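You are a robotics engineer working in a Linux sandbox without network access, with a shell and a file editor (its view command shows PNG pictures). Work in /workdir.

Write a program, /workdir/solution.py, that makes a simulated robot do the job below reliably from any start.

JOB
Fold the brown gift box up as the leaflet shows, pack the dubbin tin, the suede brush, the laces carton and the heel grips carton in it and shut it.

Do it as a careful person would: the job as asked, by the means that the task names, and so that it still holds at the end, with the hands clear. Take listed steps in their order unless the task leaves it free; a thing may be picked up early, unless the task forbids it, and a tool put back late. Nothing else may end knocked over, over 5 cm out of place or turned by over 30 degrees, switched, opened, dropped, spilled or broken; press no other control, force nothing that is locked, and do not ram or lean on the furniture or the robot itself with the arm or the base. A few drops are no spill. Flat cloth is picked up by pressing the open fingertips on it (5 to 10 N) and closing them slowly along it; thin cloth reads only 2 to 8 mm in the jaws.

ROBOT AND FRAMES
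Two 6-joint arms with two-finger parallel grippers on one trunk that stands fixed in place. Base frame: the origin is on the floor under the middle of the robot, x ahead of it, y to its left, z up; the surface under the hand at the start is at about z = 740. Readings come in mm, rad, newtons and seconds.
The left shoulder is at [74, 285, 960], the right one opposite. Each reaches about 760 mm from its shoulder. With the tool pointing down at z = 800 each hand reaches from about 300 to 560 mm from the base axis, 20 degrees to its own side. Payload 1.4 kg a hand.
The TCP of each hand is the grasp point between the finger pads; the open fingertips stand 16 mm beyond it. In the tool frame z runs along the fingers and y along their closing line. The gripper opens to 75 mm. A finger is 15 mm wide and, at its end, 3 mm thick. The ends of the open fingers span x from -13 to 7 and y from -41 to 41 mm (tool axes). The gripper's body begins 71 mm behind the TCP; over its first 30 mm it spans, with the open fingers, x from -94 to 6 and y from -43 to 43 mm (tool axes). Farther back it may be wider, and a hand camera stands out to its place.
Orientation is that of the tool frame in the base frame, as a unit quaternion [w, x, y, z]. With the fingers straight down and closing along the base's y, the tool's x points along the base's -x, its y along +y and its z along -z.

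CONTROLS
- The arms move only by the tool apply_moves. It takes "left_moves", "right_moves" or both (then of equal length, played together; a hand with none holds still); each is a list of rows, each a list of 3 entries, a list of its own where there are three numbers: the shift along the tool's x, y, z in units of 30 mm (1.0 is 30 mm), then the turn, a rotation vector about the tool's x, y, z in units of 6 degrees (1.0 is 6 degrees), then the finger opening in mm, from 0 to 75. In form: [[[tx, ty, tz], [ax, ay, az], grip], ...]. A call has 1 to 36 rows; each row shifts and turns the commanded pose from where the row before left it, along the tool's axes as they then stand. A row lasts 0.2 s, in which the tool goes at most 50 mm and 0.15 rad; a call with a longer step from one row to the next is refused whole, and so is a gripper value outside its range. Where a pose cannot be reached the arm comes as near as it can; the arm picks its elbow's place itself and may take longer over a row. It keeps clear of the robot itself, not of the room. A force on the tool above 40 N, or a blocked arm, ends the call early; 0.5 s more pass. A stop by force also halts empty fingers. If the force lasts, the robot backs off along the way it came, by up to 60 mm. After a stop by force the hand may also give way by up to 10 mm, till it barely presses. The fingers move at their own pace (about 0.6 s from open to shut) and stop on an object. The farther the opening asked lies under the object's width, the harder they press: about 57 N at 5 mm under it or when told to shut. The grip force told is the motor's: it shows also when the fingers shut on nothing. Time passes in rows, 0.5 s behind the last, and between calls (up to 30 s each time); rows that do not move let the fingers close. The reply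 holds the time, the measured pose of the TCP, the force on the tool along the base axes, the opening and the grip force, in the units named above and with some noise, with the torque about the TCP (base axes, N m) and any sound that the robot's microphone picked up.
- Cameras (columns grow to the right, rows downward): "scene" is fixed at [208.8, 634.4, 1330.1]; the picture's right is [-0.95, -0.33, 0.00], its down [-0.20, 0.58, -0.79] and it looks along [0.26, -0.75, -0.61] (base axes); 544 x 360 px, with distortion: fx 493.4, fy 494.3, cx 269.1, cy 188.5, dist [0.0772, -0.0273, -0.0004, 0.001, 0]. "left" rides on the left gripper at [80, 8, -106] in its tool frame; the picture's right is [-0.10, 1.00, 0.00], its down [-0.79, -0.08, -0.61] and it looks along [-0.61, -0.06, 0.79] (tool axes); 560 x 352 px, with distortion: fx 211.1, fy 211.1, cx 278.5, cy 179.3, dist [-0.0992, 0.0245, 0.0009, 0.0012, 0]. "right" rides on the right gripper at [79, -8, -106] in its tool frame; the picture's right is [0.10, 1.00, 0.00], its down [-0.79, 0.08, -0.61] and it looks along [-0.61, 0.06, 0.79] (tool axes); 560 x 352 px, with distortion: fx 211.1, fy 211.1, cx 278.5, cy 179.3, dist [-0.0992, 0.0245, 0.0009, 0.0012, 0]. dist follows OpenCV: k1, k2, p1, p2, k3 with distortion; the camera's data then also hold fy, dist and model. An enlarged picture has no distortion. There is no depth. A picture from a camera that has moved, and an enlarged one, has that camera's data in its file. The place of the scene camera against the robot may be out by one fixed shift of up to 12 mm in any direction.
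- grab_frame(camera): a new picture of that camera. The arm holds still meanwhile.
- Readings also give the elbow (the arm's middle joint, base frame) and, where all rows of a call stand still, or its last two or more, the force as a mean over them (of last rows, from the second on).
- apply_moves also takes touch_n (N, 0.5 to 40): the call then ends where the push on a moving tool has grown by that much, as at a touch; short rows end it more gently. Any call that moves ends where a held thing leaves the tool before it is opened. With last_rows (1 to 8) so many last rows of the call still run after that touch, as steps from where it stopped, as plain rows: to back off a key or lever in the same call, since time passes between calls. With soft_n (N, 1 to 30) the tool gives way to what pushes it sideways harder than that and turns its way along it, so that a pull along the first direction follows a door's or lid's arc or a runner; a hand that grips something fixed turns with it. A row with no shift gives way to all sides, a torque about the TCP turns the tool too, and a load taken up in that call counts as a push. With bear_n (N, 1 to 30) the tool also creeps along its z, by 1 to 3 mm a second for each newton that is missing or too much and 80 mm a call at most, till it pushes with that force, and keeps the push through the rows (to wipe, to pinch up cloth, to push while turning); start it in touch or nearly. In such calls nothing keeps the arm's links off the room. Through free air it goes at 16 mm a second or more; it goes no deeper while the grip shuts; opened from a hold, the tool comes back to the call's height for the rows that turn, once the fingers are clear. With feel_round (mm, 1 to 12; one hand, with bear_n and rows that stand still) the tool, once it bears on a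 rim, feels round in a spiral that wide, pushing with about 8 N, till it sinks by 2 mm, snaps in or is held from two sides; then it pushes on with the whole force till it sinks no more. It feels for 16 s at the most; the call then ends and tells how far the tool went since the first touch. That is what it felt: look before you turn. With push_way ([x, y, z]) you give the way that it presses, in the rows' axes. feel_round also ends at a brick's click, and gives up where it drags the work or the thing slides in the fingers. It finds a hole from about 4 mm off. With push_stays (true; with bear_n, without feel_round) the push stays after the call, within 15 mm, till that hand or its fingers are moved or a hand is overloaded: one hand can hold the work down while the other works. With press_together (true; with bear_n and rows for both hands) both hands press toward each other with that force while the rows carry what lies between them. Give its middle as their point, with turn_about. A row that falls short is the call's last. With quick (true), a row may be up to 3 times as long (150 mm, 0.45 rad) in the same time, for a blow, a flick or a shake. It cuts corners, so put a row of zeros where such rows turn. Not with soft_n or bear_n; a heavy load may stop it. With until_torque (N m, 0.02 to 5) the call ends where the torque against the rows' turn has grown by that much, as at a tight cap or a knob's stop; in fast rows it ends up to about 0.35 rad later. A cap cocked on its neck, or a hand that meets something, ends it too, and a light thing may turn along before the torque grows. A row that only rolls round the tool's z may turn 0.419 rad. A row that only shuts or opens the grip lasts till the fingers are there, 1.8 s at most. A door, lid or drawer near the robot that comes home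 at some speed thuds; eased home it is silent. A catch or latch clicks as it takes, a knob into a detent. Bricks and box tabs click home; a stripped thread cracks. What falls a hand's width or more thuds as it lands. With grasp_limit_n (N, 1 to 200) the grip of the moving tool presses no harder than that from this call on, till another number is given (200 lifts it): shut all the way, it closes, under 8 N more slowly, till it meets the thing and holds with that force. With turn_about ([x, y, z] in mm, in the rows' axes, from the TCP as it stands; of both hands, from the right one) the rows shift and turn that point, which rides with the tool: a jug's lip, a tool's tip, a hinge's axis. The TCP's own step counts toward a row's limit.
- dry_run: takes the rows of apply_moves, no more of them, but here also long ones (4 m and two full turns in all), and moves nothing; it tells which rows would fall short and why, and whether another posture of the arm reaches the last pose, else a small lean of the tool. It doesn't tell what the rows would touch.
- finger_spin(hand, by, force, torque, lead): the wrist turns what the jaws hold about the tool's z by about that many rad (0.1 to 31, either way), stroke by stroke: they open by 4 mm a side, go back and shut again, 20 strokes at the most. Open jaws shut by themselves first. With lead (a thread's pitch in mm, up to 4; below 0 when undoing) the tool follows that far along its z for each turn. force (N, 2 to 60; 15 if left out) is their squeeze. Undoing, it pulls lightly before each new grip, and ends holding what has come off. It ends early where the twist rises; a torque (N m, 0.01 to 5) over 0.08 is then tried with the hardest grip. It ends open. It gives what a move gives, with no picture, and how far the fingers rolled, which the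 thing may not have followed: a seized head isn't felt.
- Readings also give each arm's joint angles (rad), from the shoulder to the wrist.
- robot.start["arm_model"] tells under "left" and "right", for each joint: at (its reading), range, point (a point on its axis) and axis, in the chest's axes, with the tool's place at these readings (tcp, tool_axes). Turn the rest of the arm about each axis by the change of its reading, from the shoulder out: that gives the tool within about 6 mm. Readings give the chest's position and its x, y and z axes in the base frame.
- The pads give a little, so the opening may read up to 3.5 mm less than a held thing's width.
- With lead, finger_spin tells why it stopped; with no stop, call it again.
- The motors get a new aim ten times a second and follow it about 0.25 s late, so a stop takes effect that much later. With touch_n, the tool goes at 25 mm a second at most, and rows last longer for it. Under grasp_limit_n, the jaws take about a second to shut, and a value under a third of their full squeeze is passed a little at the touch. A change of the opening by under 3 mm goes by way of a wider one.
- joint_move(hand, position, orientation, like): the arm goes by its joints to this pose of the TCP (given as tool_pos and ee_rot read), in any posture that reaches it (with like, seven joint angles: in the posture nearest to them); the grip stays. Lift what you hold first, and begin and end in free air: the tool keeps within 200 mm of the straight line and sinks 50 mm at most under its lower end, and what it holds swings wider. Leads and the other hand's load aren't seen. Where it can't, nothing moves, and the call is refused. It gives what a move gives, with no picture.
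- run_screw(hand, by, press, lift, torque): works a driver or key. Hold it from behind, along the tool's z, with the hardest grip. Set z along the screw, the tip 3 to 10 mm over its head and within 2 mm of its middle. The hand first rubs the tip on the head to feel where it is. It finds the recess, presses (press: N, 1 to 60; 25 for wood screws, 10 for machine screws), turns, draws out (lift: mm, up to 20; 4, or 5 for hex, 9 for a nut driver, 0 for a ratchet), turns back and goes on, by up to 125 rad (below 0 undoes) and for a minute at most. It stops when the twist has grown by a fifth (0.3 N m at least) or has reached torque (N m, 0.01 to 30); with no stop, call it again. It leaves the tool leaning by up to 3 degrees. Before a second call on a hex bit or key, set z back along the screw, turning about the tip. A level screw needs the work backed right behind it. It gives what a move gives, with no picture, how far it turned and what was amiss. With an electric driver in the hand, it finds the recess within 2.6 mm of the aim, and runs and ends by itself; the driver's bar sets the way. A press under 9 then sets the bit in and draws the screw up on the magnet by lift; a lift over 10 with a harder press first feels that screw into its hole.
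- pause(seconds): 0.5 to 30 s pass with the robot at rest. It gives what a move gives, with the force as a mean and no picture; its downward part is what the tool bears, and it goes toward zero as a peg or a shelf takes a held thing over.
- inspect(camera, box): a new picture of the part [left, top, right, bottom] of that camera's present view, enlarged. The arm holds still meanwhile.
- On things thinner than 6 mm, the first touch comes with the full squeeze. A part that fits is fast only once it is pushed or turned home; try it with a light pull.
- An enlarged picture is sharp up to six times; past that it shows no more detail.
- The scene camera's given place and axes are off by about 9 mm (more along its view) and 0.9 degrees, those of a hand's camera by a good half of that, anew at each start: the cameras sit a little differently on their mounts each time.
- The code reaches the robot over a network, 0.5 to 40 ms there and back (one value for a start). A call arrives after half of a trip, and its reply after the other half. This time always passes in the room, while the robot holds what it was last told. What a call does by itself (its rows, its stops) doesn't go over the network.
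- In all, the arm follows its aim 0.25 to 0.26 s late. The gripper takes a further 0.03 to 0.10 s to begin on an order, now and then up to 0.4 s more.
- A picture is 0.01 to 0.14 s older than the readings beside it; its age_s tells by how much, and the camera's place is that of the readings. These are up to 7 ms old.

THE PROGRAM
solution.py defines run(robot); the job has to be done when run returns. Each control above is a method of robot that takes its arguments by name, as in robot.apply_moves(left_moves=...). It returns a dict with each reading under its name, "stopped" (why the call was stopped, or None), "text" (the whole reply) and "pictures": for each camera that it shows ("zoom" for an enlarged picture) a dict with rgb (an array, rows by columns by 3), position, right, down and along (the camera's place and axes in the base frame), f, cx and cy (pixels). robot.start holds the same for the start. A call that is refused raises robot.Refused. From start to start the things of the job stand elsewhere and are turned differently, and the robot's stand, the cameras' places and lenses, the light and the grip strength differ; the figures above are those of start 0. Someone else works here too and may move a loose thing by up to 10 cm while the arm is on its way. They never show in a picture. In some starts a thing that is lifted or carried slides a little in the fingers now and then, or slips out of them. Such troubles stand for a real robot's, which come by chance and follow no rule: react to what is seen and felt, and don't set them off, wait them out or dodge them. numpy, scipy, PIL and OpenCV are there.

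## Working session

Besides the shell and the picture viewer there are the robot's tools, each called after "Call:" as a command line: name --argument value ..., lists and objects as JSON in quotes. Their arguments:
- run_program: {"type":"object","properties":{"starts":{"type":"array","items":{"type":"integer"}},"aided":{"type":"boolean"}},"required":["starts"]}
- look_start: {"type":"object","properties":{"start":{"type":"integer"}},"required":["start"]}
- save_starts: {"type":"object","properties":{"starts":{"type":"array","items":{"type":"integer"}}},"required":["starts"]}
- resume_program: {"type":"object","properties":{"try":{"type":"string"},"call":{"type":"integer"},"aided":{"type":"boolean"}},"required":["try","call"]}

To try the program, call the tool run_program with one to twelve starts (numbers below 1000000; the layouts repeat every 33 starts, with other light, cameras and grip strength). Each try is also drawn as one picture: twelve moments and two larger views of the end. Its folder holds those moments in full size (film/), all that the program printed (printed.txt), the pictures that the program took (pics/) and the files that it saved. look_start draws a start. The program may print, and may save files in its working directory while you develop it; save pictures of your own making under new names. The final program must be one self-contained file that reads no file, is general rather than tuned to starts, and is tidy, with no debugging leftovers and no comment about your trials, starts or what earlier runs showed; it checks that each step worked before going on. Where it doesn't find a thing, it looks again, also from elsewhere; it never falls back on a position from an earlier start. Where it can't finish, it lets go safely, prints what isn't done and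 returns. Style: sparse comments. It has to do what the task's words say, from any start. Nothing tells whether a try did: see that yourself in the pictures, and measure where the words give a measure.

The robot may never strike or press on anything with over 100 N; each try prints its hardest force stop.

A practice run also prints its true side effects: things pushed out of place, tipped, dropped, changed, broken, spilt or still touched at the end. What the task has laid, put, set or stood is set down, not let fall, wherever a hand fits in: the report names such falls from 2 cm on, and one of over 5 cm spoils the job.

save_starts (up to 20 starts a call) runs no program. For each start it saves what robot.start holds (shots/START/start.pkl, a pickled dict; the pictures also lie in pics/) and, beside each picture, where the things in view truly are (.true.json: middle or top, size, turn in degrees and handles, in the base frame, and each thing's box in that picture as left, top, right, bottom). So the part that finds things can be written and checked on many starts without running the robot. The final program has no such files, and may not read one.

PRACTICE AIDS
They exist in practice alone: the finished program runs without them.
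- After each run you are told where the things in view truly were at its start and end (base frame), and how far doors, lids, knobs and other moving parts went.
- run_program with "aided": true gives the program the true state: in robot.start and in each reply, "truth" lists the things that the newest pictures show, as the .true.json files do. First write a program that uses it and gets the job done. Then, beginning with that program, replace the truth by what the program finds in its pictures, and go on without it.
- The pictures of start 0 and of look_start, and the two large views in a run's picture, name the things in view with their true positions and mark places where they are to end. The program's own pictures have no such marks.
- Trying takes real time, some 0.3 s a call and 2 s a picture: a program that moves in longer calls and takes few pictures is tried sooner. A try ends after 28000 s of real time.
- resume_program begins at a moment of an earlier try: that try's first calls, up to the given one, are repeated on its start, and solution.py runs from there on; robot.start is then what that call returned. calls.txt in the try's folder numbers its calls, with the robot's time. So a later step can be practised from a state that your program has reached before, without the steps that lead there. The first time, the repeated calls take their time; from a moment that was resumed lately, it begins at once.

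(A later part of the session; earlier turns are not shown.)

```bash
cd /workdir && cat src/motion.py
```

```text
# ---------------------------------------------------------------- motion

STIFF = vec(80, 80, 80, 10, 10, 10)                 # N m / rad
STICK = np.radians([0.3, 1.15, 1.0, 1.5, 1.4, 1.7])  # lag of each joint behind its aim, from friction
TIP = 16.0


class Trouble(Exception):
    pass


def jacobian(hand, q, point):
    s = SIDE[hand]
    axes = (-s * EZ, EY, EY, EY, s * EX, s * EZ)
    return np.array([np.cross(F[:3, :3] @ a, point - F[:3, 3]) for F, a in zip(arm_frames(hand, q), axes)]).T


def strain(hand, q, step):
    """How far the joints' aims have to lead for the step's force, and how far the tool's would; it counts as blocked at 150."""
    if not step.force.any():
        return 0 * q, 0.0
    J = jacobian(hand, q, move_pts(step.T, step.at))
    turns = J.T @ step.force / 1000 / STIFF
    lead = np.linalg.norm(J @ turns)
    return turns * min(1, 118 / lead), lead


class Step:
    """One row: the tool's true pose, the opening, and the force that the tool is to exert at a point of it."""

    def __init__(self, T, grip, force=(0, 0, 0), at=(0, 0, TIP)):
        self.T, self.grip, self.force, self.at = T, float(grip), np.array(force, float), np.array(at, float)

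    def moved(self, T):
        return Step(T @ self.T, self.grip, T[:3, :3] @ self.force, self.at)

    def slack(self, lift=0.0):
        return Step(pose(p=lift * EZ) @ self.T, self.grip, at=self.at)

    def toward(self, other, t):
        return Step(blend(self.T, other.T, t), self.grip + t * (other.grip - self.grip),
                    self.force + t * (other.force - self.force), self.at + t * (other.at - self.at))


class Arm:
    def __init__(self, hand, reading):
        self.hand = hand
        self.offset = np.zeros(6)  # true joint angles less the read ones
        self.mount, self.mount_quality = None, 0.0
        self.update(reading)
        self.resync()
        self.travel = np.zeros(6)

    def resync(self):
        self.aim = self.read.copy()
        self.q_goal = self.q.copy()
        self.goal = Step(self.true(), min(self.width, 75))
        self.way, self.trim = np.zeros(6), np.zeros(6)

    def update(self, r):
        h = self.hand
        w, x, y, z = r[h + "_ee_rot"]
        self.q = np.array(r[h + "_joint angles"])[[0, 1, 3, 4, 5, 6]]
        self.read = pose(Rotation.from_quat([x, y, z, w]).as_matrix(), r[h + "_tool_pos"])
        self.q += joints_for(h, self.read)[0] - self.q if abs(joints_for(h, self.read)[0] - self.q).max() < 0.02 else 0
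        self.width = r[h + "_gripper_width"]
        self.force = np.array(r[h + "_ft_force"])

    def true(self):
        return arm_frames(self.hand, self.q + self.offset)[-1]

    def set_offset(self, offset):
        self.offset = offset
        self.goal = Step(arm_frames(self.hand, self.q_goal + offset)[-1], self.goal.grip, self.goal.force, self.goal.at)

    def room(self, T):
        """How far the joints stay from their limits at a true pose of the tool."""
        q, room = joints_for(self.hand, T)
        q = q - self.offset
        return min(room + 0.05, (q - LOW).min(), (HIGH - q).min())

    def aim_for(self, step):
        """The pose to command so that friction and the wanted force leave the tool at the step's pose."""
        q = joints_for(self.hand, step.T)[0] - self.offset
        self.way = np.clip(self.way + (q - self.q_goal) / math.radians(0.12), -1, 1)
        self.travel += abs(q - self.q_goal)
        self.trim *= np.exp(-abs(q - self.q_goal) / math.radians(8))
        self.q_goal, self.goal = q, step
        q = q + STICK * self.way + self.trim + strain(self.hand, q + self.offset, step)[0]
        return arm_frames(self.hand, np.clip(q, LOW + 0.01, HIGH - 0.01))[-1]


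class Rig:
    def __init__(self, robot):
        self.robot = robot
        self.arm = {h: Arm(h, robot.start) for h in HANDS}
        self.last = robot.start
        self.clicks = 0

    def note(self, reading):
        self.last = reading
        self.clicks += str(reading.get("heard")).count("click")
        for arm in self.arm.values():
            arm.update(reading)

    def play(self, left=None, right=None, **options):
        paths = {h: p for h, p in (("left", left), ("right", right)) if p}
        count = max(len(p) for p in paths.values())
        for h, path in paths.items():
            if min(self.arm[h].room(s.T) for s in path) < -0.005:
                raise Trouble(f"the {h} hand cannot reach")
        rows, origin = {h: [] for h in paths}, []
        for k in range(count):
            steps = {h: p[min(k, len(p) - 1)] for h, p in paths.items()}
            aims = {h: self.arm[h].aim_for(s) for h, s in steps.items()}
            parts = max(math.ceil(max(d / 48, a / 8.3, 0.01)) for d, a in (gap(self.arm[h].aim, aims[h]) for h in paths))
            origin += [k] * parts
            for h in paths:
                arm = self.arm[h]
                first = arm.aim
                for i in range(parts):
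                    T = blend(first, aims[h], (i + 1) / parts)
                    D = inv(arm.aim) @ T
                    rows[h].append([(D[:3, 3] / 30).tolist(), (np.degrees(logr(D[:3, :3])) / 6).tolist(), steps[h].grip])
                    arm.aim = T
        for k in range(0, len(origin), 36):
            self.note(self.robot.apply_moves(**{h + "_moves": r[k:k + 36] for h, r in rows.items()}, **options))
            why = self.last["stopped"]
            if why:
                for h in paths:
                    self.arm[h].resync()
                if "left the tool" not in why:
                    raise Trouble(why)
                done = origin[min(k + int(re.search(r"row (\d+)", self.last["text"]).group(1)), len(origin)) - 1]
                return self.play(**{h: p[min(done, len(p) - 1):] for h, p in paths.items()}, **options)
        return self.last

    def line(self, hand, *steps, speed=30.0, turn=6.0):
        """Rows from the arm's present goal through the steps."""
        out, a = [], self.arm[hand].goal
        for b in steps:
            d, ang = gap(a.T, b.T)
            n = math.ceil(max(d / speed, ang / turn, np.linalg.norm(b.force - a.force) / 4, 1))
            out += [a.toward(b, (i + 1) / n) for i in range(n)]
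            a = b
        return out

    def go(self, hand, *steps, **pace):
        return self.play(**{hand: self.line(hand, *steps, **pace)})

    def grip(self, hand, width, limit):
        arm = self.arm[hand]
        arm.goal = Step(arm.goal.T, width, arm.goal.force, arm.goal.at)
        self.note(self.robot.apply_moves(**{hand + "_moves": [[[0, 0, 0], [0, 0, 0], float(width)]]}, grasp_limit_n=limit))
        if self.last["stopped"]:
            arm.resync()

    def wait(self, seconds):
        self.note(self.robot.pause(seconds=seconds))

    def settle(self, hand, within=0.8, tries=3):
        """In free air: takes out what the joints have fallen short of the goal."""
        arm = self.arm[hand]
        for _ in range(tries):
            if np.linalg.norm(move_pts(arm.true(), arm.goal.at) - move_pts(arm.goal.T, arm.goal.at)) < within:
                return
            miss = arm.q_goal - arm.q
            far = abs(miss) > np.radians([0.05, 0.05, 0.05, 0.12, 0.12, 0.3])
            turned = far & (miss * arm.way < 0)
            arm.trim = np.where(turned, -(arm.trim + miss), np.where(far, arm.trim + miss, arm.trim))
            arm.way = np.where(far, np.sign(miss), arm.way)
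            self.play(**{hand: [arm.goal]})
```

```bash
cd /workdir && sed -n 1,320p src/job.py
```

```text
# ---------------------------------------------------------------- the job

# Places (x, y, z, turn) from which the hands' cameras see the bench.
LOOKOUTS = [{"left": (420, 215, 950, -90), "right": (420, -230, 950, -90)},
            {"left": (330, 150, 950, 0), "right": (330, -280, 950, 0)},
            {"left": (445, 170, 910, 0), "right": (470, -280, 910, 0)},
            {"left": (320, 50, 935, -20), "right": (320, -170, 950, 20)}]
BENCH = (170, -530), (730, 300)
BENCH_WIDTH = 766  # from the wall to the board with the skateboard parts


class Moved(Trouble):
    """The box was found somewhere else."""


class Job:
    def __init__(self, robot):
        self.robot, self.rig = robot, Rig(robot)
        self.world = World(self.rig, (430, -90, 0))
        self.items, self.packed, self.walls = {}, {}, []
        self.low, self.high = vec(310, -440), vec(630, 225)  # the part of the bench that is known to be free
        self.work = None

    # ------------------------------------------------------------ getting about

    def blocks(self, without=None):
        (_, right), (far, left) = self.low, self.high
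        around = [((0, right - 300, 0), (1500, right, 2000)), ((far, -900, 0), (1500, 900, TABLE + 40)),
                  ((far + 50, -900, 0), (1500, 900, TABLE + 200)), ((0, left, 0), (1500, 900, TABLE + 20)),
                  ((0, left + 30, 0), (1500, 900, TABLE + 68)), ((200, left + 190, 0), (1500, 900, TABLE + 200))]
        return ([(np.eye(4), np.array(corners, float)) for corners in around]
                + [(item.T, item.bounds) for item in self.items.values() if item is not without]
                + [(self.world.box @ item.T, item.bounds) for item in self.packed.values()])

    def room(self, box=None, folds=None, without=None):
        return Room(self.world.box if box is None else box, {**self.world.angles, **(folds or {})}, self.blocks(without))

    def route(self, hand, goal, first=None, item=None, grasp=None):
        """A free way to the goal, as low as may be if an item is carried; None if there is none."""
        arm, room, first = self.rig.arm[hand], self.room(without=item), first or Step(self.rig.arm[hand].goal.T, goal.grip)
        other = hull_at(OTHER[hand], self.rig.arm[OTHER[hand]].goal)

        def clearance(step):
            P = hull(hand, joints_for(hand, step.T)[0], grasp.width if item else step.grip)
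            below = room.distances(move_pts(step.T @ inv(grasp.T), item.sole())).min() - 4 if item else 99
            return min(room.clearance(P), apart(P, other) - 20, below, 400 * (arm.room(step.T) + 0.005) * (arm.room(step.T) < 0) or 99)

        need = min(14 if item else 25, clearance(first), clearance(goal)) - 1
        best = min(need, 4), None
        for vias in detours(hand, first, goal):
            corners = [first, *vias, goal]
            path = [s for a, b in zip(corners, corners[1:]) for s in by_joints(hand, a, b, 3 if item else 5)]
            clear = 99
            for step in path[::3] + path:
                clear = min(clear, clearance(step))
                if clear <= best[0] - 0.01:
                    break
            else:
                best = clear, path
            if best[1] and best[0] >= need:
                break
        return best[1]

    def travel(self, hand, goal):
        path = self.route(hand, goal)
        if path is None:
            aside = self.route(OTHER[hand], rest_step(OTHER[hand]))
            if aside:
                self.rig.play(**{OTHER[hand]: aside})
                path = self.route(hand, goal)
        if path is None:
            raise Trouble(f"no free way for the {hand} hand")
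        self.rig.play(**{hand: path})

    def rest(self, hand):
        if gap(self.rig.arm[hand].goal.T, rest_step(hand).T)[0] > 30:
            self.travel(hand, rest_step(hand))

    def do(self, hand, *steps, speed=8.0, turn=6.0, **options):
        """Plays steps that are given in the box frame."""
        return self.rig.play(**{hand: self.rig.line(hand, *(s.moved(self.world.box) for s in steps), speed=speed, turn=turn)}, **options)

    def lift_off(self, hand, up):
        """Takes the load off a pressed fingertip where it has got to, so that it does not drag the card."""
        arm = self.rig.arm[hand]
        off = (move_pts(arm.true(), arm.goal.at) - move_pts(arm.goal.T, arm.goal.at)) * (1, 1, 0)
        here = arm.goal.moved(pose(p=0.6 * off))
        self.rig.go(hand, here.slack(), here.slack(up), speed=12)

    def retreat(self):
        """Opens pinching fingers a little and lifts the hands off the work."""
        for hand, arm in self.rig.arm.items():
            arm.resync()
            if arm.true()[2, 3] < TABLE + 125:
                grip = min(arm.width + 12, 75) if self.rig.last[hand + "_grip_force"] > 3 and arm.width > 1 else arm.width
                for lift in (0, TABLE + 130 - arm.true()[2, 3]):
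                    with suppress(Trouble):
                        self.rig.play(**{hand: self.rig.line(hand, *[Step(raised(hand, arm.true(), lift), max(grip, 0))] * 3, speed=12)},
                                      grasp_limit_n=200)

    # ------------------------------------------------------------ looking

    def lookout(self, places):
        for hand, (x, y, z, turn) in places.items():
            self.travel(hand, Step(pose(rot(EZ, turn) @ DOWN, (x, y, z)), 75))
        return {hand: self.world.picture(hand) for hand in places}

    def find_box(self, centre, radius, turns):
        W = self.world
        for k in (None, 1, 3, 2):
            views = self.lookout(LOOKOUTS[k]) if k else {hand: W.picture(hand) for hand in HANDS}
            scene = View(self.robot.start["pictures"]["scene"])
            px = scene.pixels([(centre[0] + x, centre[1] + y, TABLE) for x, y in product((-330, 330), repeat=2)])
            box = np.r_[np.maximum(px.min(0), 0), np.minimum(px.max(0), scene.size)].astype(int).tolist()
            scene = View(self.robot.inspect(camera="scene", box=box)["pictures"]["zoom"])
            places = []
            for view, camera in [(scene, scene.T), *((v, W.camera(h)) for h, v in views.items())]:
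                for _, *place in search_box(view, camera, W.angles, centre, radius, turns)[:3]:
                    if all(math.dist(place[:2], p[:2]) > 20 or abs(wrap(place[2] - p[2])) > 8 for p in places):
                        places.append(place)
            if W.search(views, places, 22):
                return
        raise Trouble("the box is not to be seen")

    def look(self, hand, held=None):
        """Brings the belief up to date from this hand's picture."""
        W = self.world
        view = W.picture(hand, held)
        if W.take(hand, view):
            return
        before = W.box
        places = search_box(view, W.camera(hand), W.angles, W.place, 125, W.place[2] + np.arange(-36, 37, 3))
        if not W.search({hand: view}, [W.place] + [p[1:] for p in places[:3]], 12):
            raise Trouble("the box does not look as it should")
        if max(np.divide(gap(before, W.box), (15, 5))) > 1:
            raise Moved("the box has moved")

    def is_free(self, name, place):
        """Whether nothing else is known to lie there."""
        return all(math.dist(place[:2], item.T[:2, 3]) > 42 for n, item in self.items.items() if n != name)

    def find_items(self, names, low, high):
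        """Looks over that part of the bench, from one place after another, till all are found."""
        W, seen = self.world, {name: [] for name in names}
        for places in LOOKOUTS:
            for hand, view in self.lookout(places).items():
                W.take(hand, view)
                if hand == "right" and len(self.walls) < 2:
                    self.walls += search_wall(view, W.camera(hand))
                    print("   wall", self.walls)  #dev
                for name in seen:
                    seen[name].append(search_item(view, W.camera(hand), Item(name), low, high))
            for name, views in list(seen.items()):
                def support(place):
                    return sum(max((v - 0.12 for v, p in found if math.dist(p[:2], place[:2]) < 25 and v > 0.12), default=0) for found in views)
                best = max(((support(p), v, *p) for found in views for v, p in found if self.is_free(name, p)), default=(0,))
                print("   seen", name, np.round(best, 2).tolist())  #dev
                if best[0] > 0.16:
                    self.items[name] = Item(name, lying(best[2:]))
                    del seen[name]
            if not seen and len(self.walls) > 1:
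                return
        if seen:
            raise Trouble(f"the {next(iter(seen))} is not to be seen")

    def find(self, name, hand):
        """Looks for the item from close above where it was."""
        W, item = self.world, self.items[name]
        view, centre = W.picture(hand), item.T[:2, 3]
        for reach, least in ((40, 0.2), (130, 0.2)):
            found = [(value, *place, rise) for rise in (-8, 0, 8)
                     for value, place in search_item(view, pose(p=rise * EZ) @ W.camera(hand), item, centre - reach, centre + reach)
                     if self.is_free(name, place)]
            value, *place, rise = max(found, default=(0, 0, 0, 0, 0))
            print("   find", name, round(value, 2), np.array(place), rise, place[:2] - centre)  #dev
            if value > least:
                item.T = lying(place)
                return
        self.find_items([name], np.maximum(centre - 200, BENCH[0]), np.minimum(centre + 200, BENCH[1]))

    def survey(self):
        W = self.world
        self.find_box(vec(430, -90), 260, np.arange(-180, 180, 4))
        self.find_items(ITEMS, *BENCH)
        if self.walls:
            self.low[1], self.high[1] = max(self.walls) + 10, min(self.walls) + BENCH_WIDTH
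        card = move_pts(W.box, np.c_[MARKS[:, :2], 0 * MARKS[:, 0]])
        things = np.concatenate([move_pts(item.T, item.sole()) for item in self.items.values()])
        self.low = np.minimum(self.low, things.min(0)[:2] - (0, 32))
        self.high = np.max([self.high, things.max(0)[:2] + (15, 26), card.max(0)[:2] + 5], 0)
        self.work = vec(np.clip(self.high[0] - 260, 400, 435), np.clip(self.low[1] + 452, -60, 10), -98)

    # ------------------------------------------------------------ moving the box

    def shift_box(self, place):
        """Takes the box by an upright side and slides it to that place, with new holds as needed."""
        W, rig = self.world, self.rig
        self.clear_way(place)
        for _ in range(8):
            path = box_path(W.place, place)
            if np.linalg.norm(W.place[:2] - place[:2]) < 12 and abs(wrap(W.place[2] - place[2])) < 4:
                return
            boxes = [lying(p) for p in path]
            rooms = [self.room(b) for b in boxes]
            best = 0, None
            for s, hand in product((1, -1), HANDS):
                for way in across(Handle, (0, -30, 30), s) if W.angles["side", s] > 60 else ():
                    merits = [Trial(rig.arm[hand], [way.at(z, 40).moved(W.box) for z in (20, 70)], rooms[0], way.touching).merit]
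                    while merits[-1] > 0 and len(merits) <= len(boxes):
                        k = len(merits) - 1
                        merits.append(Trial(rig.arm[hand], [way.at(z, 40).moved(boxes[k]) for z in (20, 70)], rooms[k], way.touching).merit)
                    good = [m for m in merits if m > 0]
                    if len(good) > 2 and 6 * len(good) + min(good) - way.cost > best[0]:
                        best = 6 * len(good) + min(good) - way.cost, (hand, way, path[len(good) - 2])
            if best[1] is None:
                break
            hand, way, end = best[1]
            print("shift", hand, way.frame[:3, 3], way.flip, way.lean, end)  #dev
            self.rest(OTHER[hand])
            self.travel(hand, way.at(70, 40).moved(W.box))
            self.look(hand)
            self.do(hand, way.at(20, 40), speed=15)
            rig.settle(hand, 3)
            rig.grip(hand, 0, 25)
            rig.play(**{hand: [way.at(20, 0).moved(lying(p)) for p in box_path(W.place, end, 3)]})
            rig.settle(hand, 3)
            W.moved_to(inv(way.at(20, 0).T), rig.arm[hand].true())
            rig.grip(hand, 40, 200)
            self.do(hand, way.at(70, 40), speed=15)
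            self.look(hand)
        raise Trouble("the box does not get to its place")

    def clear_way(self, place):
        """Sets aside the items that lie where the card has to pass."""
        W = self.world
        for _ in range(6):
            rooms = [Room(lying(p), W.angles, []) for p in box_path(W.place, place, 6)]

            def spare(item, T):
                sole = move_pts(T, item.sole() + CARD * EZ)
                return min(min(room.distances(sole).min() for room in rooms) - 18, rooms[-1].distances(sole).min() - 36)

            item = min(self.items.values(), key=lambda item: spare(item, item.T), default=None)
            if item is None or spare(item, item.T) > -6:
                return
            others, spots = Room(W.box, W.angles, self.blocks(item)), []
            for p in product(np.arange(self.low[0] + 45, 600, 20), np.arange(self.low[1], self.high[1], 10), (0,) if item.round else (0, 90)):
                T, cost = lying(p), math.dist(p[:2], item.T[:2, 3]) / 25 + abs(p[0] - 420) / 25
                if cost < 16 and others.distances(move_pts(T, item.sole() + CARD * EZ)).min() > 17:
                    spots.append((cost, T))
            spots = list(islice(((cost, T) for cost, T in sorted(spots, key=lambda s: s[0]) if spare(item, T) > 0), 36))[::3]
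            hand, grasp, T = self.pick(item.name, lambda: spots, 16)
            self.put(hand, grasp, T, 18)
            item.T = T
            self.find(item.name, hand)
        raise Trouble("the items stay in the way of the box")

    # ------------------------------------------------------------ folding

    def one_way(self, name, ways):
        best = choose_one(self.rig.arm, self.world.box, ways, self.room())
        if best is None:
            raise Trouble(f"no way to reach the {name}")
        print("way", name, round(best[0], 1), best[1], best[2].flip, best[2].lean, best[2].frame[:3, 3])  #dev
        self.rest(OTHER[best[1]])
        return best[1:]

    def take_places(self, name):
        W = self.world
        later = self.room(folds={"back": 92, "lid": 14}) if name == "back" else None
        best = choose(self.rig.arm, W.box, *fold_moves(name), self.room(), later)
        if best is None:
            raise Trouble(f"no way to reach the {name}")
        _, hand, way, hold = best
        print("way", name, hand, round(best[0], 1), {k: v for k, v in way.__dict__.items() if k in ("flip", "lean", "first", "last")}, move_pts(hold.T, hold.at), hold.T[:3, 2])  #dev
        self.travel(hand, way.above(45).moved(W.box))
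        self.look(hand)
        self.travel(OTHER[hand], hold.slack(45).moved(W.box))
        self.do(OTHER[hand], hold.slack(2), hold, speed=12)
        return hand, way, hold

    def let_go(self, hand, hold):
        self.do(OTHER[hand], hold.slack(), hold.slack(60), speed=15)
        self.world.loosen(3, 1.5)

    def lever(self, hand, way, rest, slant, goal, wait):
        """One hold on a panel that stands at rest degrees. Tells how the fingertips slid if it was missed."""
        rig, arm, flat = self.rig, self.rig.arm[hand], rest < 8
        first, press, low = (slant, 11, 0) if flat else (0, 24, way.edge(rest)[1] / 2)
        self.do(hand, way.stand(first, 75, up=17 + low), speed=12)
        if flat:
            self.look(hand)
        self.do(hand, way.stand(first, 75, up=8 + low), speed=5)
        rig.settle(hand, 1.0)
        self.do(hand, way.stand(first, 75), way.stand(first, 75, press=press), speed=4)
        before, meets = arm.true()[:3, 3], way.opening(first, rest)
        self.do(hand, *[way.stand(first, 75 if flat else meets, meets - 26, press)] * 5, grasp_limit_n=10)
        span, outward = arm.width, (arm.true()[:3, 3] - before) @ (self.world.box @ way.frame)[:3, 1]
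        print("   rest", round(rest), "foot", round(way.foot), "slant", slant, "span", round(span - meets, 1), "outward", round(outward, 1), rig.last[hand + "_grip_force"])  #dev
        if span < meets - 22:
            self.do(hand, *[way.stand(first, 75, press=press / 2)] * 3, grasp_limit_n=200)
            return outward
        way.foot += min(span + 2.5 - meets, 0) if flat else 0
        shut = way.opening(way.tilt, goal if way.foot > 35 else min(goal, 105))
        tilts = [*np.arange(first + 2, way.tilt, 3.5), *[way.tilt] * 5]
        steps = [way.stand(t, max(way.opening(t, min(way.carried(rest, first, t), goal)) - 3, shut), shut, 26) for t in tilts]
        if flat:
            self.do(hand, way.stand(first, span, span - 6, 24), *steps[:4], grasp_limit_n=15)
        self.do(hand, *steps[4 * flat:], grasp_limit_n=way.squeeze)
        print("   most", way.carried(rest, first, way.tilt), "w", round(arm.width, 1), "shut", round(shut, 1))  #dev
        self.mark(hand, "tipped")  #dev
        if way.foot > 35 and arm.width < way.opening(way.tilt, min(goal, 108)) + 2:
            self.do(hand, *[way.stand(way.tilt, shut, press=26)] * 4, grasp_limit_n=200)
            self.mark(hand, "curled")  #dev
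        else:
            wait = 4
        rig.wait(wait)
        self.do(hand, *[way.stand(t, w, press=22) for t, w in zip(np.linspace(way.tilt, 4, 6), np.linspace(min(arm.width + 8, 75), 75, 6))],
```

```bash
cd /workdir && sed -n 320,620p src/job.py
```

```text
        self.do(hand, *[way.stand(t, w, press=22) for t, w in zip(np.linspace(way.tilt, 4, 6), np.linspace(min(arm.width + 8, 75), 75, 6))],
                grasp_limit_n=200)
        return None

    def fold_up(self, name, least, goal, wait):
        """Levers a side, a wing or the flap up, hold by hold, till it stays at the least angle."""
        W, slant = self.world, -2.0
        hand, way = self.one_way(name, lever_moves(name))
        self.travel(hand, way.set_for(0).stand(slant, 75, up=55).moved(W.box))
        for _ in range(10):
            self.look(hand)
            rest = W.angles[name]
            if rest > least:
                return
            outward = self.lever(hand, way.set_for(rest), rest, slant, goal, wait)
            self.lift_off(hand, 55)
            W.loosen(3, 1.5)
            if outward is None:
                W.expect(name, 0.57 * (min(way.carried(rest, 0, way.tilt), goal) - 9), 9)
            else:
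                slant += 2 if outward > 0 else -1.7
        raise Trouble(f"the {name} does not come up")

    def fold_ear(self, name):
        hand, way, hold = self.take_places(name)
        self.do(hand, way.above(25), speed=15)
        self.look(hand)
        self.do(hand, way.above(0), speed=8)
        self.rig.settle(hand, 2)
        self.do(hand, *way.close(), grasp_limit_n=200)
        self.do(hand, *way.sweep(), way.sweep()[-1], turn=8, grasp_limit_n=25)
        self.mark(hand, "end")  #dev
        self.rig.wait(10)
        self.do(hand, *[way.at(deg, 0) for deg in np.linspace(way.last, 82, 7)], *[way.at(80, 28)] * 3, way.at(80, 28, 45), turn=8)
        self.let_go(hand, hold)
        self.world.expect(name, 80, 9)
        self.look(hand)

    def pry(self):
        """Leaves a gap under the inner wall's edge."""
        W, rig = self.world, self.rig
        hand, way = self.one_way("inner wall", across(Pry, (0, -18, 18)))
        arm, slant = rig.arm[hand], -2.5
        self.travel(hand, way.astride(slant, 50).moved(W.box))
        self.look(hand)
        for _ in range(6):
            self.do(hand, way.astride(slant, 18), speed=12)
            self.look(hand)
            self.do(hand, way.astride(slant, 9), speed=5)
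            rig.settle(hand)
            self.do(hand, way.astride(slant, 0), way.astride(slant, 0, 11), speed=3)
            before = arm.true()[:3, 3]
            self.do(hand, *[way.astride(slant, 0, 11, way.length + 3)] * 5, grasp_limit_n=10)
            span, outward = arm.width, (arm.true()[:3, 3] - before) @ (W.box @ way.frame)[:3, 1]
            print("   slant", slant, "span", round(span - way.length, 1), "outward", round(outward, 1), rig.last[hand + "_grip_force"])  #dev
            held = False
            if span > way.length + 5:
                self.do(hand, way.astride(slant, 0, 22, span - 5), *[way.tipped(t, span, span - 5 - max(t, 0) / 5) for t in (-1, 2, *range(5, way.tilt, 4), way.tilt, way.tilt)],
                        grasp_limit_n=16)
                self.mark(hand, "tipped")  #dev
                held = rig.last[hand + "_grip_force"] > 3
                self.do(hand, way.tipped(6, span, span - 6, 12), *[way.tipped(6, span, way.wide, 2)] * 2)
            else:
                self.do(hand, *[way.astride(slant, 0, 2)] * 2)
            self.do(hand, way.astride(0, 22), speed=10)
            W.loosen(4, 2)
            if held:
                W.expect("rim", 9, 3)
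                return
            slant += 2 if span <= way.length + 5 and outward > 0 else -1.7
        raise Trouble("the inner wall does not come up")

    def fold_front(self):
        W = self.world
        hand, way, hold = self.take_places("front")
        self.do(hand, way.above(15), speed=15)
        self.look(hand)
        self.do(hand, way.above(6), speed=5)
        self.rig.settle(hand)
        self.do(hand, *way.sweep(), speed=6)
        self.mark(hand, "swept")  #dev
        self.rig.wait(10)
        self.do(hand, *way.back(), speed=12)
        self.mark(hand, "back")  #dev
        self.do(hand, *way.again(), speed=7)
        self.do(hand, *way.tuck(), way.tuck()[-1], speed=4)
        self.mark(hand, "tuck")  #dev
        self.do(hand, way.step((-12, 6), 0, 27, 0, (-3, 0)), *[way.astride(7, 0)] * 8, grasp_limit_n=25)
        self.do(hand, *[way.astride(7, 0)] * 5, grasp_limit_n=200)
        self.mark(hand, "squeezed")  #dev
        self.do(hand, *[way.astride(7, 12)] * 4, *[way.astride(18, 30)] * 3, way.astride(70, 30))
        self.let_go(hand, hold)
        for name, angle, doubt in (("front", 90, 1.5), ("rim", 82, 5), ("inner", 98, 5)):
            W.expect(name, angle, doubt)
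        for s in (1, -1):
            W.expect(("front ear", s), 90)
            W.expect(("side", s), 89.5)
        self.look(hand)
        return hand, way

    def seat(self, hand, way):
        """Presses on the rim till both tabs have clicked."""
        self.do(hand, way.on_rim(70), way.on_rim(56), way.on_rim(52))
        self.rig.settle(hand)
        for press in (10, 16, 22):
            self.do(hand, *[way.on_rim(45, press)] * 3, speed=3)
            self.mark(hand, f"press {press}")  #dev
            if self.rig.clicks >= 2 and press > 10:
                break
        self.lift_off(hand, 45)
        self.world.loosen(2, 1)
        for name in FRONT:
            self.world.expect(name, 90, 2)
        self.look(hand)
        if self.rig.clicks < 2:
            raise Trouble("the tabs have not clicked")

    def fold_back(self):
        hand, way, hold = self.take_places("back")
        self.do(hand, way.above(12), speed=10)
        self.rig.settle(hand, 1.5)
        self.do(hand, *way.sweep(), speed=7)
        self.mark(hand, "swept")  #dev
        self.rig.wait(15)
        self.do(hand, *way.back(), speed=15)
        self.let_go(hand, hold)
        self.world.expect("back", 48, 5)
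        self.world.expect("lid", 2, 4)
        self.look(hand)

    # ------------------------------------------------------------ packing

    def pick(self, name, spots, spare):
        """Lifts the item in a way that suits one of the spots, and takes it over there."""
        rig, looked = self.rig, False
        for _ in range(7):
            item = self.items[name]
            best = choose_grasp(rig.arm, item, spots(), self.room(without=item), spare)
            if best is None:
                raise Trouble(f"no way to take the {name}")
            _, hand, grasp, A, B = best
            print("pick", name, round(best[0], 1), hand, grasp.lean, grasp.slant, A[:2, 3], round(heading(A[:3, 0])), B[:2, 3], round(heading(B[:3, 0])))  #dev
            arm, above = rig.arm[hand], grasp.taking(66, 45).moved(A)
            self.rest(OTHER[hand])
            if not looked or max(np.divide(gap(arm.goal.T, above.T), (22, 20))) > 1:
                self.travel(hand, above)
                self.find(name, hand)
                looked = True
                continue
            lifted = grasp.taking(66, -75).moved(A)
            route = self.route(hand, grasp.at(66, -75).moved(B), lifted, item, grasp)
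            if route is None:
                raise Trouble(f"no free way for the {name}")
            print("   carry", len(route), round(max(s.T[2, 3] for s in route) - TABLE))  #dev
            rig.go(hand, grasp.taking(30, 22).moved(A), speed=12)
            rig.settle(hand, 1.5)
            rig.go(hand, grasp.taking(-2, 22).moved(A), speed=8)
            rig.settle(hand, 2, 2)
            rig.grip(hand, 0, 30)
            self.mark(hand, "gripped")  #dev
            if abs(arm.width + 1.5 - grasp.width) < 4:
                grasp.T[0, 3] += np.clip((inv(A) @ arm.true())[0, 3] - grasp.T[0, 3], -8, 8)
                rig.go(hand, lifted, speed=12)
                rig.play(**{hand: route})
                if abs(arm.width + 1.5 - grasp.width) < 4:
                    return hand, grasp, B
            rig.grip(hand, min(grasp.width + 20, 75), 200)
            self.retreat()
            self.find(name, hand)
        raise Trouble(f"the {name} cannot be picked up")

    def put(self, hand, grasp, T, spare):
        """Sets the held item down and lets go; if it does not get down, lifts it again and tells so."""
        rig, arm = self.rig, self.rig.arm[hand]
        for up in (45, 9):
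            rig.go(hand, grasp.at(up, -75).moved(T), speed=8)
            rig.settle(hand, 1.3, 2)
        rig.go(hand, grasp.at(-3, -75).moved(T), grasp.at(-3, -75, 3).moved(T), speed=4)
        self.mark(hand, "down")  #dev
        down = arm.true()[2, 3] - arm.goal.T[2, 3] < 12
        rig.play(**{hand: [grasp.at(0, spare if down else -75).moved(T)] * 3}, grasp_limit_n=30)
        rig.go(hand, grasp.at(66, spare if down else -75).moved(T), speed=10)
        return down

    def pack(self, name):
        W, spot = self.world, lying(ITEMS[name][1], CARD)
        hand, grasp, B = self.pick(name, lambda: [(0, W.box @ spot)], 6)
        item, spot = self.items[name], inv(W.box) @ B
        corners = move_pts(inv(grasp.T), list(product(*(item.bounds + [[-4], [4]]).T)))
        for _ in range(3):
            self.look(hand, corners)
            if self.put(hand, grasp, W.box @ spot, 7):
                break
        item.T = spot
        self.packed[name] = self.items.pop(name)

    # ------------------------------------------------------------ shutting

    def both(self, **paths):
        """Moves the two hands together through as many steps each, given in the box frame."""
        self.rig.play(**{hand: [a.toward(b, t).moved(self.world.box) for a, b in zip(steps, steps[1:]) for t in (1 / 3, 2 / 3, 1)]
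                         for hand, steps in paths.items()})

    def shut(self):
        W, rig = self.world, self.rig
        room = self.room(folds={"back": 90, "lid": 90, "flap": 90})
        push, tuck = (choose_one({hand: rig.arm[hand]}, W.box, across(kind, (0,)), room) for hand, kind in (("right", Shut), ("left", Tuck)))
        if push is None or tuck is None:
            raise Trouble("no way to reach the lid")
        print("shut", [(round(w[0], 1), w[2].flip, w[2].lean) for w in (push, tuck)])  #dev
        push, tuck = push[2], tuck[2]
        self.rest("right")
        self.travel("left", tuck.foot(70).moved(W.box))
        self.look("left")
        self.do("left", tuck.foot(8), speed=10)
        rig.settle("left", 1.5)
        self.do("left", tuck.foot(-2), tuck.foot(0, 16), speed=4)
        steps = push.sweep(W.angles["back"])
        self.travel("right", steps[0].moved(W.box))
        self.look("right")
        self.do("right", steps[1])
        rig.settle("right", 2)
        self.do("right", *steps[2:], *[push.claw(32, 6, 1.5)] * 2, speed=6)
        self.mark("right", "claw")  #dev
        W.loosen(4, 1.5)
        W.expect("back", 90, 2)
        W.expect("lid", 57, 4)
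        self.do("left", tuck.foot(0), tuck.foot(12), speed=6)
        self.do("left", tuck.step((-165, 70), 35, 0, 0), tuck.flap(40, 54, 0, 45), speed=12)
        self.look("left")
        tuck.rest = W.angles["flap"]
        land, bend = tuck.land(), tuck.bend()
        self.do("left", land[0], speed=10)
        rig.settle("left", 1)
        self.do("left", land[1], speed=4)
        self.both(left=land[1:], right=[push.claw(32, down, 1.5) for down in (6, 3.5, 0)])
        self.mark("left", "landed")  #dev
        bend, backing = land[-1:] + bend, [push.claw(32, 0, 1.5)] + [push.claw(32, 0, s.force[0] + 1, 87) for s in bend]
        self.both(left=bend[:4], right=backing[:4])
        self.mark("left", "bent")  #dev
        self.both(left=bend[3:], right=backing[3:])
        self.mark("left", "lowered")  #dev
        self.both(left=bend[-1:] * 2 + tuck.leave(),
                  right=[backing[-1], push.claw(11, 6, -backing[-1].force[0], 87), push.claw(11, 8, 1, 87), push.press(12), push.press(15)])
        self.mark("left", "off")  #dev
        rig.wait(15)
        self.lift_off("right", 40)
        W.loosen(5, 2)
        for name, angle, doubt in (("back", 89, 2), ("lid", 93, 3), ("flap", 85, 0)):
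            W.expect(name, angle, doubt)
        self.look("left")

    # ------------------------------------------------------------ the whole job

    def fold_side(self, s):
        name = "side", s
        if choose_one(self.rig.arm, self.world.box, lever_moves(name), self.room()) is None and self.world.angles["side", -s] > 60:
            self.shift_box(self.work)
        self.fold_up(name, 77, 142, 22)

    def fold_sides(self):
        merit = {s: (choose_one(self.rig.arm, self.world.box, lever_moves(("side", s)), self.room()) or [-99])[0] for s in (1, -1)}
        for s in sorted(merit, key=lambda s: -merit[s] - 200 * (self.world.angles["side", s] > 8)):
            if self.world.angles["side", s] < 77:
                self.fold_side(s)

    def fold_front_wall(self):
        if self.world.angles["rim"] < 5:
            self.pry()
        self.seat(*self.fold_front())

    def steps(self):
        sides = {1: "left", -1: "right"}
        return [("find the things", self.survey),
                ("fold the sides up", self.fold_sides),
                ("turn the box", lambda: self.shift_box(self.work)),
                *((f"fold the {sides[s]} {ear} in", lambda name=(ear, s): self.fold_ear(name))
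                  for ear, s in (("front ear", 1), ("front ear", -1), ("back ear", -1), ("back ear", 1))),
                ("roll the front wall over", self.fold_front_wall),
                *((f"fold the {sides[s]} wing up", lambda s=s: self.fold_up(("wing", s), 84, 150, 22)) for s in sides),
                ("fold the flap up", lambda: self.fold_up("flap", 48, 105, 5)),
                ("fold the back wall up", self.fold_back),
                *((f"pack the {name}", lambda name=name: self.pack(name)) for name in ITEMS),
                ("shut the lid", self.shut)]

    def attempt(self, step):
        for _ in range(3):
            try:
                step()
                return True
            except (Trouble, self.robot.Refused) as trouble:
                print("TROUBLE", self.robot.n, repr(trouble), [f.name + str(f.lineno) for f in traceback.extract_tb(trouble.__traceback__)])  #dev
                self.mark("left", "trouble", "scene")  #dev
                if not isinstance(trouble, Moved):  #dev
                    return False  #dev
                self.retreat()
        return False
```

```bash
cd /workdir && cat src/moves.py
```

```text
# ---------------------------------------------------------------- the moves of the folds, in the box frame

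FRONT = ["front", "rim", "inner"]


def crease_frame(name, angles=None):
    """x along the crease, y the way its panel lies when flat, z the way it rises."""
    parent, point, axis, _ = PANELS[name]
    a = vec(*axis, 0)
    return panel_pose(parent, angles or {}) @ pose(np.c_[a, np.cross(EZ, a), EZ], (*point, CARD / 2))


def polar(r, deg, aside=0.0):
    """A place r along a panel folded by deg, and that far off its outer face."""
    a = math.radians(deg)
    return vec(r * math.cos(a) + aside * math.sin(a), r * math.sin(a) - aside * math.cos(a))


def tool_at(R, point, at):
    return pose(R, np.asarray(point, float) - R @ at)


def holds(points, force, tilts=(15, 35)):
    """Ways to press the card down with the shut fingertips."""
    out = []
    for point, azimuth, tilt, roll in product(points, range(0, 360, 45), tilts, range(0, 360, 90)):
        R = rot(EZ, azimuth) @ rot(EY, -tilt) @ rot(EZ, roll) @ DOWN
        at = vec(1, 0, TIP) - (5, 2.5, 0) * np.sign(R[2].round(3))
        out.append(Step(tool_at(R, (*point, CARD), at), 0, force, at))
    return out


class Across:
    """A hand set to a crease, closing across it. Places and forces are (y, z) in the crease's frame."""

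    def __init__(self, name, flip, lean, along):
        self.frame, self.flip, self.lean = crease_frame(name) @ pose(p=along * EX), flip, lean
        self.touching = {"front": FRONT, "rim": FRONT}.get(name, [name, *(n for n in FOLDS if PANELS[n][0] == name)])
        self.cost = 0.1 * abs(lean) + 0.02 * abs(along)

    def step(self, place, tilt, grip, finger, force=(0, 0)):
        """finger is how far outward of the jaws' middle the fingertips' line meets the place."""
        at = vec(1 + np.clip(self.lean, -5, 5), self.flip * finger, TIP)
        R = rot(EX, tilt) @ rot(EZ, 90 - 90 * self.flip) @ DOWN @ rot(EY, -self.lean)
        return Step(tool_at(R, (0, *place), at), grip, (0, *force), at).moved(self.frame)


class Pry(Across):
    """Pinching the flat inner wall between its cut edge and a fingertip behind the rim, and tipping it up."""

    def __init__(self, *way):
        super().__init__("rim", *way)
        self.length, self.wide, self.tilt = 45.9, 70, 34

    def astride(self, slant, z, press=0.0, grip=None):
        return self.step((self.wide / 2 - 17, z), slant, grip or self.wide, 0, (0, -press))

    def tipped(self, tilt, span, grip, press=22.0):
        return self.step((self.length - span, CARD / 2), tilt, grip, -span / 2, (0, -press))

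    def sample(self):
        return [self.astride(-4, 30), self.astride(-8, 0, 11), self.tipped(self.tilt, self.wide - 10, self.wide)]


class Lever(Across):
    """One fingertip stands on the card behind a crease; the other pad carries the panel's edge round as the hand tilts."""

    def __init__(self, name, length, tilt, *way):
        super().__init__(name, *way)
        self.length, self.tilt, self.foot = length, tilt, 42.0
        self.squeeze = 12 if name == "flap" else 10
        self.cost += 0.7 * (26 - tilt)

    def edge(self, deg):
        """The panel's edge as seen from the standing fingertip."""
        return polar(self.length, deg, CARD / 2) + (self.foot, -CARD / 2)

    def set_for(self, deg):
        self.foot = min(42, 67 - polar(self.length, deg, CARD / 2)[0])
        return self

    def opening(self, tilt, deg):
        if deg - tilt < 90:
            return self.edge(deg) @ polar(1, tilt)
        return (CARD / 2 + polar(1, deg - 90) @ (self.foot, -CARD / 2)) / math.sin(math.radians(deg - tilt))

    def carried(self, deg, first, tilt):
        """The angle that the panel gets to from deg when the hand tilts from first to tilt."""
        height = self.edge(deg) @ polar(1, first + 90)
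        return next((d for d in range(int(deg), int(tilt) + 80) if self.edge(d) @ polar(1, tilt + 90) >= height), 180)

    def stand(self, tilt, span, grip=None, press=0.0, up=0.0):
        return self.step((-self.foot, CARD / 2 + up), tilt, grip or span, -span / 2, (0, -press))

    def sample(self):
        self.set_for(0)
        first = [self.stand(-4, 75, up=40), self.stand(-6, 75, press=11), self.stand(self.tilt, 58, press=26)]
        self.set_for(90)
        return first + [self.stand(1, 75, up=55), self.stand(self.tilt, 60, press=26), self.stand(self.tilt, 22, press=26)]


class Front(Across):
    """Raising the front wall and creasing its top over, then rolling the inner wall down between the jaws."""

    LENGTH = 88.9

    def __init__(self, *way):
        super().__init__("front", *way)

    def pad(self, place, force=(0, 0)):
        return self.step(place, -12, 32, 16, force)

    def above(self, z):
        return self.pad((self.LENGTH + 7, z))

    @staticmethod
    def on_inner(deg, r=28):
        """A place on the inner wall when that has turned by deg from upright."""
        return polar(6.9, 90 + np.clip(deg - 12, 0, 105)) + (0, 43) + polar(r, 90 + deg, CARD / 2)

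    def sweep(self):
        return [self.pad((self.LENGTH + 7, -CARD / 2), (0, -2)), self.pad((self.LENGTH - 2, -CARD / 2), (-8, 0)),
                *[self.pad(polar(r, deg), (-f, 0)) for r, deg, f in ((86, 12, 7.5), (82, 28, 6), (79, 45, 5), (77, 62, 4.3), (77, 78, 4.2))],
                *[self.pad(self.on_inner(deg), polar(f, way)) for deg, f, way in (
                    (0, 6, 180), (20, 8.5, 195), (45, 9, 225), (70, 9.5, 255), (95, 10, 270), (115, 10, 272))]]

    def back(self):
        return [self.pad(p) for p in ((-28, 50), (-12, 66), (10, 76), (36, 80), (60, 90))]

    def lead(self, place, force=(0, 0), tilt=-20, grip=48):
        return self.step(place, tilt, grip, -grip / 2, force)

    def again(self):
        return [self.lead((42, 90)), self.lead((42, 55)), self.lead((16, 55), (-1, 0)), self.lead((-2, 53), (-4, -2)),
                self.lead((-14, 48), (-5.5, -4)), self.lead((-22, 42), (-6, -6), grip=42), self.lead((-27, 36), (-7, -8), grip=32)]

    def tuck(self):
        """The outer finger keeps the front wall up while the jaws draw the inner wall down to it."""
        return [self.lead(place, force, tilt, grip) for place, force, tilt, grip in (
            ((-26, 30), (-6, -9), -16, 28), ((-25, 24), (-5, -14), -10, 27), ((-25, 14), (-4, -22), -4, 27), ((-25, 5), (-3, -24), 0, 27))]

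    def astride(self, z, grip, press=0.0):
        return self.step((-3.5, z), 0, grip, 0, (0, -press))

    def on_rim(self, z, press=0.0):
        return self.step((-5.5, z), 0, 0, 0, (0, -press))

    def sample(self):
        return [self.above(30), *self.sweep()[1::3], *self.again()[::2], self.tuck()[-1]]


class Back(Across):
    """Raising the back wall and the lid, with a fingertip low on the flap's outer face."""

    def __init__(self, *way):
        super().__init__("back", *way)
        self.touching, self.rest = ["back", "lid", "flap"], 0.0

    def at(self, r, deg, inward=0.0, onward=0.0):
        return self.step(polar(r, deg, -4), min(0.2 * deg - 42, -25), 60, 30, polar(-inward, deg, -onward))

    def above(self, z):
        return self.step(polar(199, self.rest, -4) + (0, z), -42, 60, 30)

    def sweep(self):
        return [self.at(190, self.rest - 0.5), self.at(172, self.rest - 0.3, 5),
                *[self.at(172, deg, 5, 2.2) for deg in np.arange(103, self.rest, -4)[::-1]]]

    def back(self):
        return [self.at(170, 95, 2, 1), *[self.at(r, deg) for r, deg in ((170, 85), (172, 72), (176, 60), (190, 48), (205, 50))]]

    def sample(self):
        return [self.above(30), *self.sweep()[1::6], self.sweep()[-1], self.back()[-1]]


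def on_lid(deg, s, aside=CARD / 2, back=90):
    """A place on the lid when that is open by deg, in the frame of the back wall's crease."""
    return polar(43, back) + polar(s, 180 - deg, aside)


class Shut(Across):
    """Pushing the lid over with the leading fingertip; the rear one then backs the back wall."""

    def __init__(self, *way):
        super().__init__("back", *way)
        self.touching = FOLDS

    def lead(self, back, deg, s, push=0.0, inward=0.0):
        return self.step(on_lid(deg, s, CARD / 2 + 1, back), -42, 72, -37.5, polar(-inward, 180 - deg, -push))

    def sweep(self, rest):
        return [self.lead(rest - 14, 194 - rest, 150), self.lead(rest - 9, 189 - rest, 105), *[self.lead(*at) for at in (
            (60, 118, 98, 0.5), (73, 103, 76, 1.5, 0.5), (84, 88, 60, 2.8, 1), (90, 76, 57, 4.2, 1.3), (90, 62, 57, 5, 1),
            (90, 47, 57, 5.3, 0.5), (90, 33, 57, 5.5))]]

    def claw(self, deg, down, forward, back=90):
        """down bears on the lid; forward, beyond the first newton or two, on the back wall."""
        place, rear = on_lid(deg, 57 - 0.3 * (32 - deg), CARD / 2 + 1, back), forward ** 2 / (forward ** 2 + down ** 2 + 1)
        grip = min((CARD / 2 + polar(30, back)[0] - place[0]) / math.cos(math.radians(42)) - 2, 72)
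        return self.step(place + polar(grip * rear, -42), -42, grip, grip * (rear - 0.5) - 1.5, (-forward, -down))

    def press(self, down):
        return self.step(on_lid(1, 52, CARD / 2 + 1), -32, 70, -36.5, (0, -down))

    def sample(self):
        return [*self.sweep(47)[::2], self.claw(32, 0, 13, 86), self.press(15)]


class Tuck(Across):
    """Holding the box by its rim; then, with a fingertip on the flap, bending that in and bringing the lid down."""

    def __init__(self, *way):
        super().__init__("back", *way)
        self.touching, self.rest = FOLDS, 54.0

    def foot(self, up=0.0, press=0.0):
        return self.step((-140 - up / 3, up - CARD / 2), 22, 0, -3, (press / 4, -press))

    def flap(self, deg, bent, share=1.0, off=0.0):
        """share is how much of the lid's spring this fingertip bears."""
        t = np.clip((bent - self.rest) / (100 - self.rest), 0, 1)
        r, along = 18 - t, 180 - deg + bent
        normal = min(5.3 * (bent - self.rest), 300) / r * (off == 0)
        drag = (280 * share - normal * (r + polar(125, bent)[0])) / polar(125, bent)[1]
        place = on_lid(deg, 125, 0, 90 - 4 * t) + polar(r, along, CARD / 2 + off)
        return self.step(place, 35, 0, 1 - 3.5 * t, polar(drag, along, -normal))

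    def land(self):
        return [self.flap(deg, self.rest + more, share) for deg, more, share in ((46, 0, 0), (34, 0, 0), (30, 5, 0.4), (28, 12, 1))]

    def bend(self):
        return [self.flap(*at) for at in ((26.5, 80), (25.5, 91), (24.5, 100), (18, 100), (11, 98))]

    def leave(self):
        return [self.flap(12, 96, 0, 1), self.flap(15, 95, 0, 10), self.flap(22, 95, 0, 35)]

    def sample(self):
        return [self.foot(60), self.foot(0, 16), *self.land()[::3], *self.bend()[2::2], self.leave()[-1]]


class Handle(Across):
    """Pinching an upright side."""

    def __init__(self, side, *way):
        super().__init__(("side", side), *way)
        self.touching = [("side", side)]

    def at(self, z, grip):
        return self.step((0, z), 0, grip, 0)


class Ear:
    """Pinching an ear of an upright side and turning it round with the wrist, from one angle to another."""

    def __init__(self, name, flip, lean, first, last):
        self.frame, self.flip, self.lean = crease_frame(name, {("side", name[1]): 87}), flip, lean
        self.radius = (54.5 if name[0] == "front ear" else 49.5) - 17 + 2 * flip
        self.first, self.last, self.touching = first, last, [name, ("side", name[1])]
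        self.cost = 0.1 * abs(lean) + 0.04 * first + 0.15 * (140 - last)

    def at(self, deg, grip, up=0.0):
        out, along = (self.frame[:3, 1:3] @ polar(1, a) for a in (deg, max(deg, self.first)))
        R = rot(EZ, heading(along * self.flip) + 180) @ DOWN @ rot(EY, -self.lean)
        radius = self.radius - 0.12 * max(self.first - deg, 0)
        return Step(tool_at(R, self.frame[:3, 3] + radius * out + up * EZ, vec(1, 0, TIP)), grip)

    def above(self, z):
        return self.at(-4, 36 + 0.6 * self.first, z)

    def close(self):
        return [self.at(-4 + (self.first + 4) * t, 6 + (30 + 0.6 * self.first) * (1 - t)) for t in (0.2, 0.4, 0.6, 0.8, 1)]

    def sweep(self):
        return [self.at(deg, 0) for deg in np.arange(self.last, self.first, -7)[::-1]]

    def sample(self):
        return [self.above(40), *[self.at(deg, 3) for deg in np.linspace(self.first, self.last, 5)]]


class Grasp:
    """Taking an item across its width, the fingertips just off the table; steps are in the item's frame."""

    def __init__(self, item, lean, slant):
        self.width, self.lean, self.slant, self.point = item.size[1], lean, slant, vec(-2, 0, 8)
        self.T = tool_at(DOWN @ rot(EY, -lean), (0, 0, 12 + abs(lean) / 15), self.point)

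    def at(self, up, spare, press=0.0):
        return Step(pose(p=up * EZ) @ self.T, np.clip(self.width + spare, 0, 75), (0, 0, -press), self.point)

    def taking(self, up, spare, press=0.0):
        """Slanted sideways where a wall or the trunk is near."""
        step = self.at(up + abs(self.slant) / 4, spare, press)
        return step.moved(about(move_pts(step.T, self.point), EX, self.slant))


def choose_grasp(arms, item, spots, room, spare):
    """The best way to take the item to one of the spots, (cost, pose) each: (merit, hand, grasp, from, to), or None."""
    best = None
    for slants in ((0,), (-9, 9), (-17, 17)):
        for hand, lean, slant in product(HANDS, (0, -12, 15, -25, 30, -38, 45), slants):
            grasp = Grasp(item, lean, slant)

            def merit(step, T, opening):
                return Trial(arms[hand], [step(z, opening).moved(T) for z in (0, 35, 66)], room, ["base"], 0).merit

            starts = [(m, T) for T in item.alike(item.T) if (m := merit(grasp.taking, T, 20)) > 0]
            ends = [(m, cost, T) for cost, spot in spots if starts for T in item.alike(spot) if (m := merit(grasp.at, T, spare)) > 0]
            for (m, A), (n, cost, B) in product(starts, ends):
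                roll = abs(joints_for(hand, A @ grasp.T)[0] - joints_for(hand, B @ grasp.T)[0])[5]
                value = (m + n) / 2 - cost - 0.12 * abs(lean) - roll
                if best is None or value > best[0]:
                    best = value, hand, grasp, A, B
        if best:
            return best
    return None


def box_path(start, end, step=10.0):
    """Places of the box on its way, turning about the blank's middle, at most step degrees or 3 steps in mm apart."""
    turn = (end[2] - start[2] + 200) % 360 - 200
    a, b = (vec(*p[:2]) + polar(55, p[2]) for p in (start, end))
    n = math.ceil(max(abs(turn), np.linalg.norm(b - a) / 3, 1) / step)
    return [vec(*(a + t * (b - a) - polar(55, start[2] + t * turn)), wrap(start[2] + t * turn)) for t in np.linspace(0, 1, n + 1)]


def across(kind, alongs, *args):
    return [kind(*args, flip, lean, along) for flip in (1, -1) for lean in (0, 10, 20, 30, -10) for along in alongs]


def lever_moves(name):
    kind, s = name if isinstance(name, tuple) else (name, 0)
    length, alongs = {"side": (41.1, (0, -35, 35)), "wing": (33.8, (11 * s, -5 * s, 27 * s)), "flap": (34, (0, -45, 45))}[kind]
    return [way for tilt in (26, 21) for way in across(Lever, alongs, name, length, tilt)]


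def fold_moves(name):
    """The ways to make a fold, and the ways for the other hand to hold the card meanwhile."""
    kind, s = name if isinstance(name, tuple) else (name, 0)
    if kind == "back":
        return across(Back, (0, -40, 40)), holds(product((-12, 3), (-40, 0, 40)), (3, 0, -20), (22, 32))
    if kind == "front":
        return across(Front, (0, -18, 18)), holds(product((15, 45), (-50, 0, 50)), (-4, 0, -24))
    ways = [Ear(name, *way) for way in product((1, -1), (-15, 0, 15, 30), (0, 25, 45), (140, 120))]
    far = (-130, -90) if kind == "back ear" else (110, 200)
    return ways, holds([*product((-35, 35), (-50 * s, 0)), *product(far, (-60, 0, 60))], (0, 0, -12))


def choose_one(arms, box, ways, room):
    """The best of the ways for one hand with the box at that pose: (merit, hand, way), or None."""
    tried = [(Trial(arms[hand], [s.moved(box) for s in way.sample()], room, way.touching).merit, hand, way)
             for hand in arms for way in ways]
    return max(((m - way.cost, hand, way) for m, hand, way in tried if m > 0), key=lambda t: t[0], default=None)


def choose(arms, box, ways, held, room, later=None):
    """The best pair of a way and a hold with the box at that pose: (merit, hand, way, hold), or None."""
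    best = None
    for hand in HANDS:
        tried = [(Trial(arms[hand], [s.moved(box) for s in way.sample()], room, way.touching), way) for way in ways]
        tried = sorted((t for t in tried if t[0].merit > 0), key=lambda t: t[1].cost - t[0].merit)[:6]
        holders = [(Trial(arms[OTHER[hand]], [s.moved(box)], later or room, []), s) for s in held if tried]
        for trial, way in tried:
            for other, hold in holders:
                if other.merit > 0 and (best is None or min(trial.merit, other.merit) - way.cost > best[0]):
                    room_between = trial.beside(other)
                    value = min(trial.merit, other.merit, room_between / 2) - way.cost
                    if room_between > 0 and (best is None or value > best[0]):
                        best = value, hand, way, hold
    return best
```

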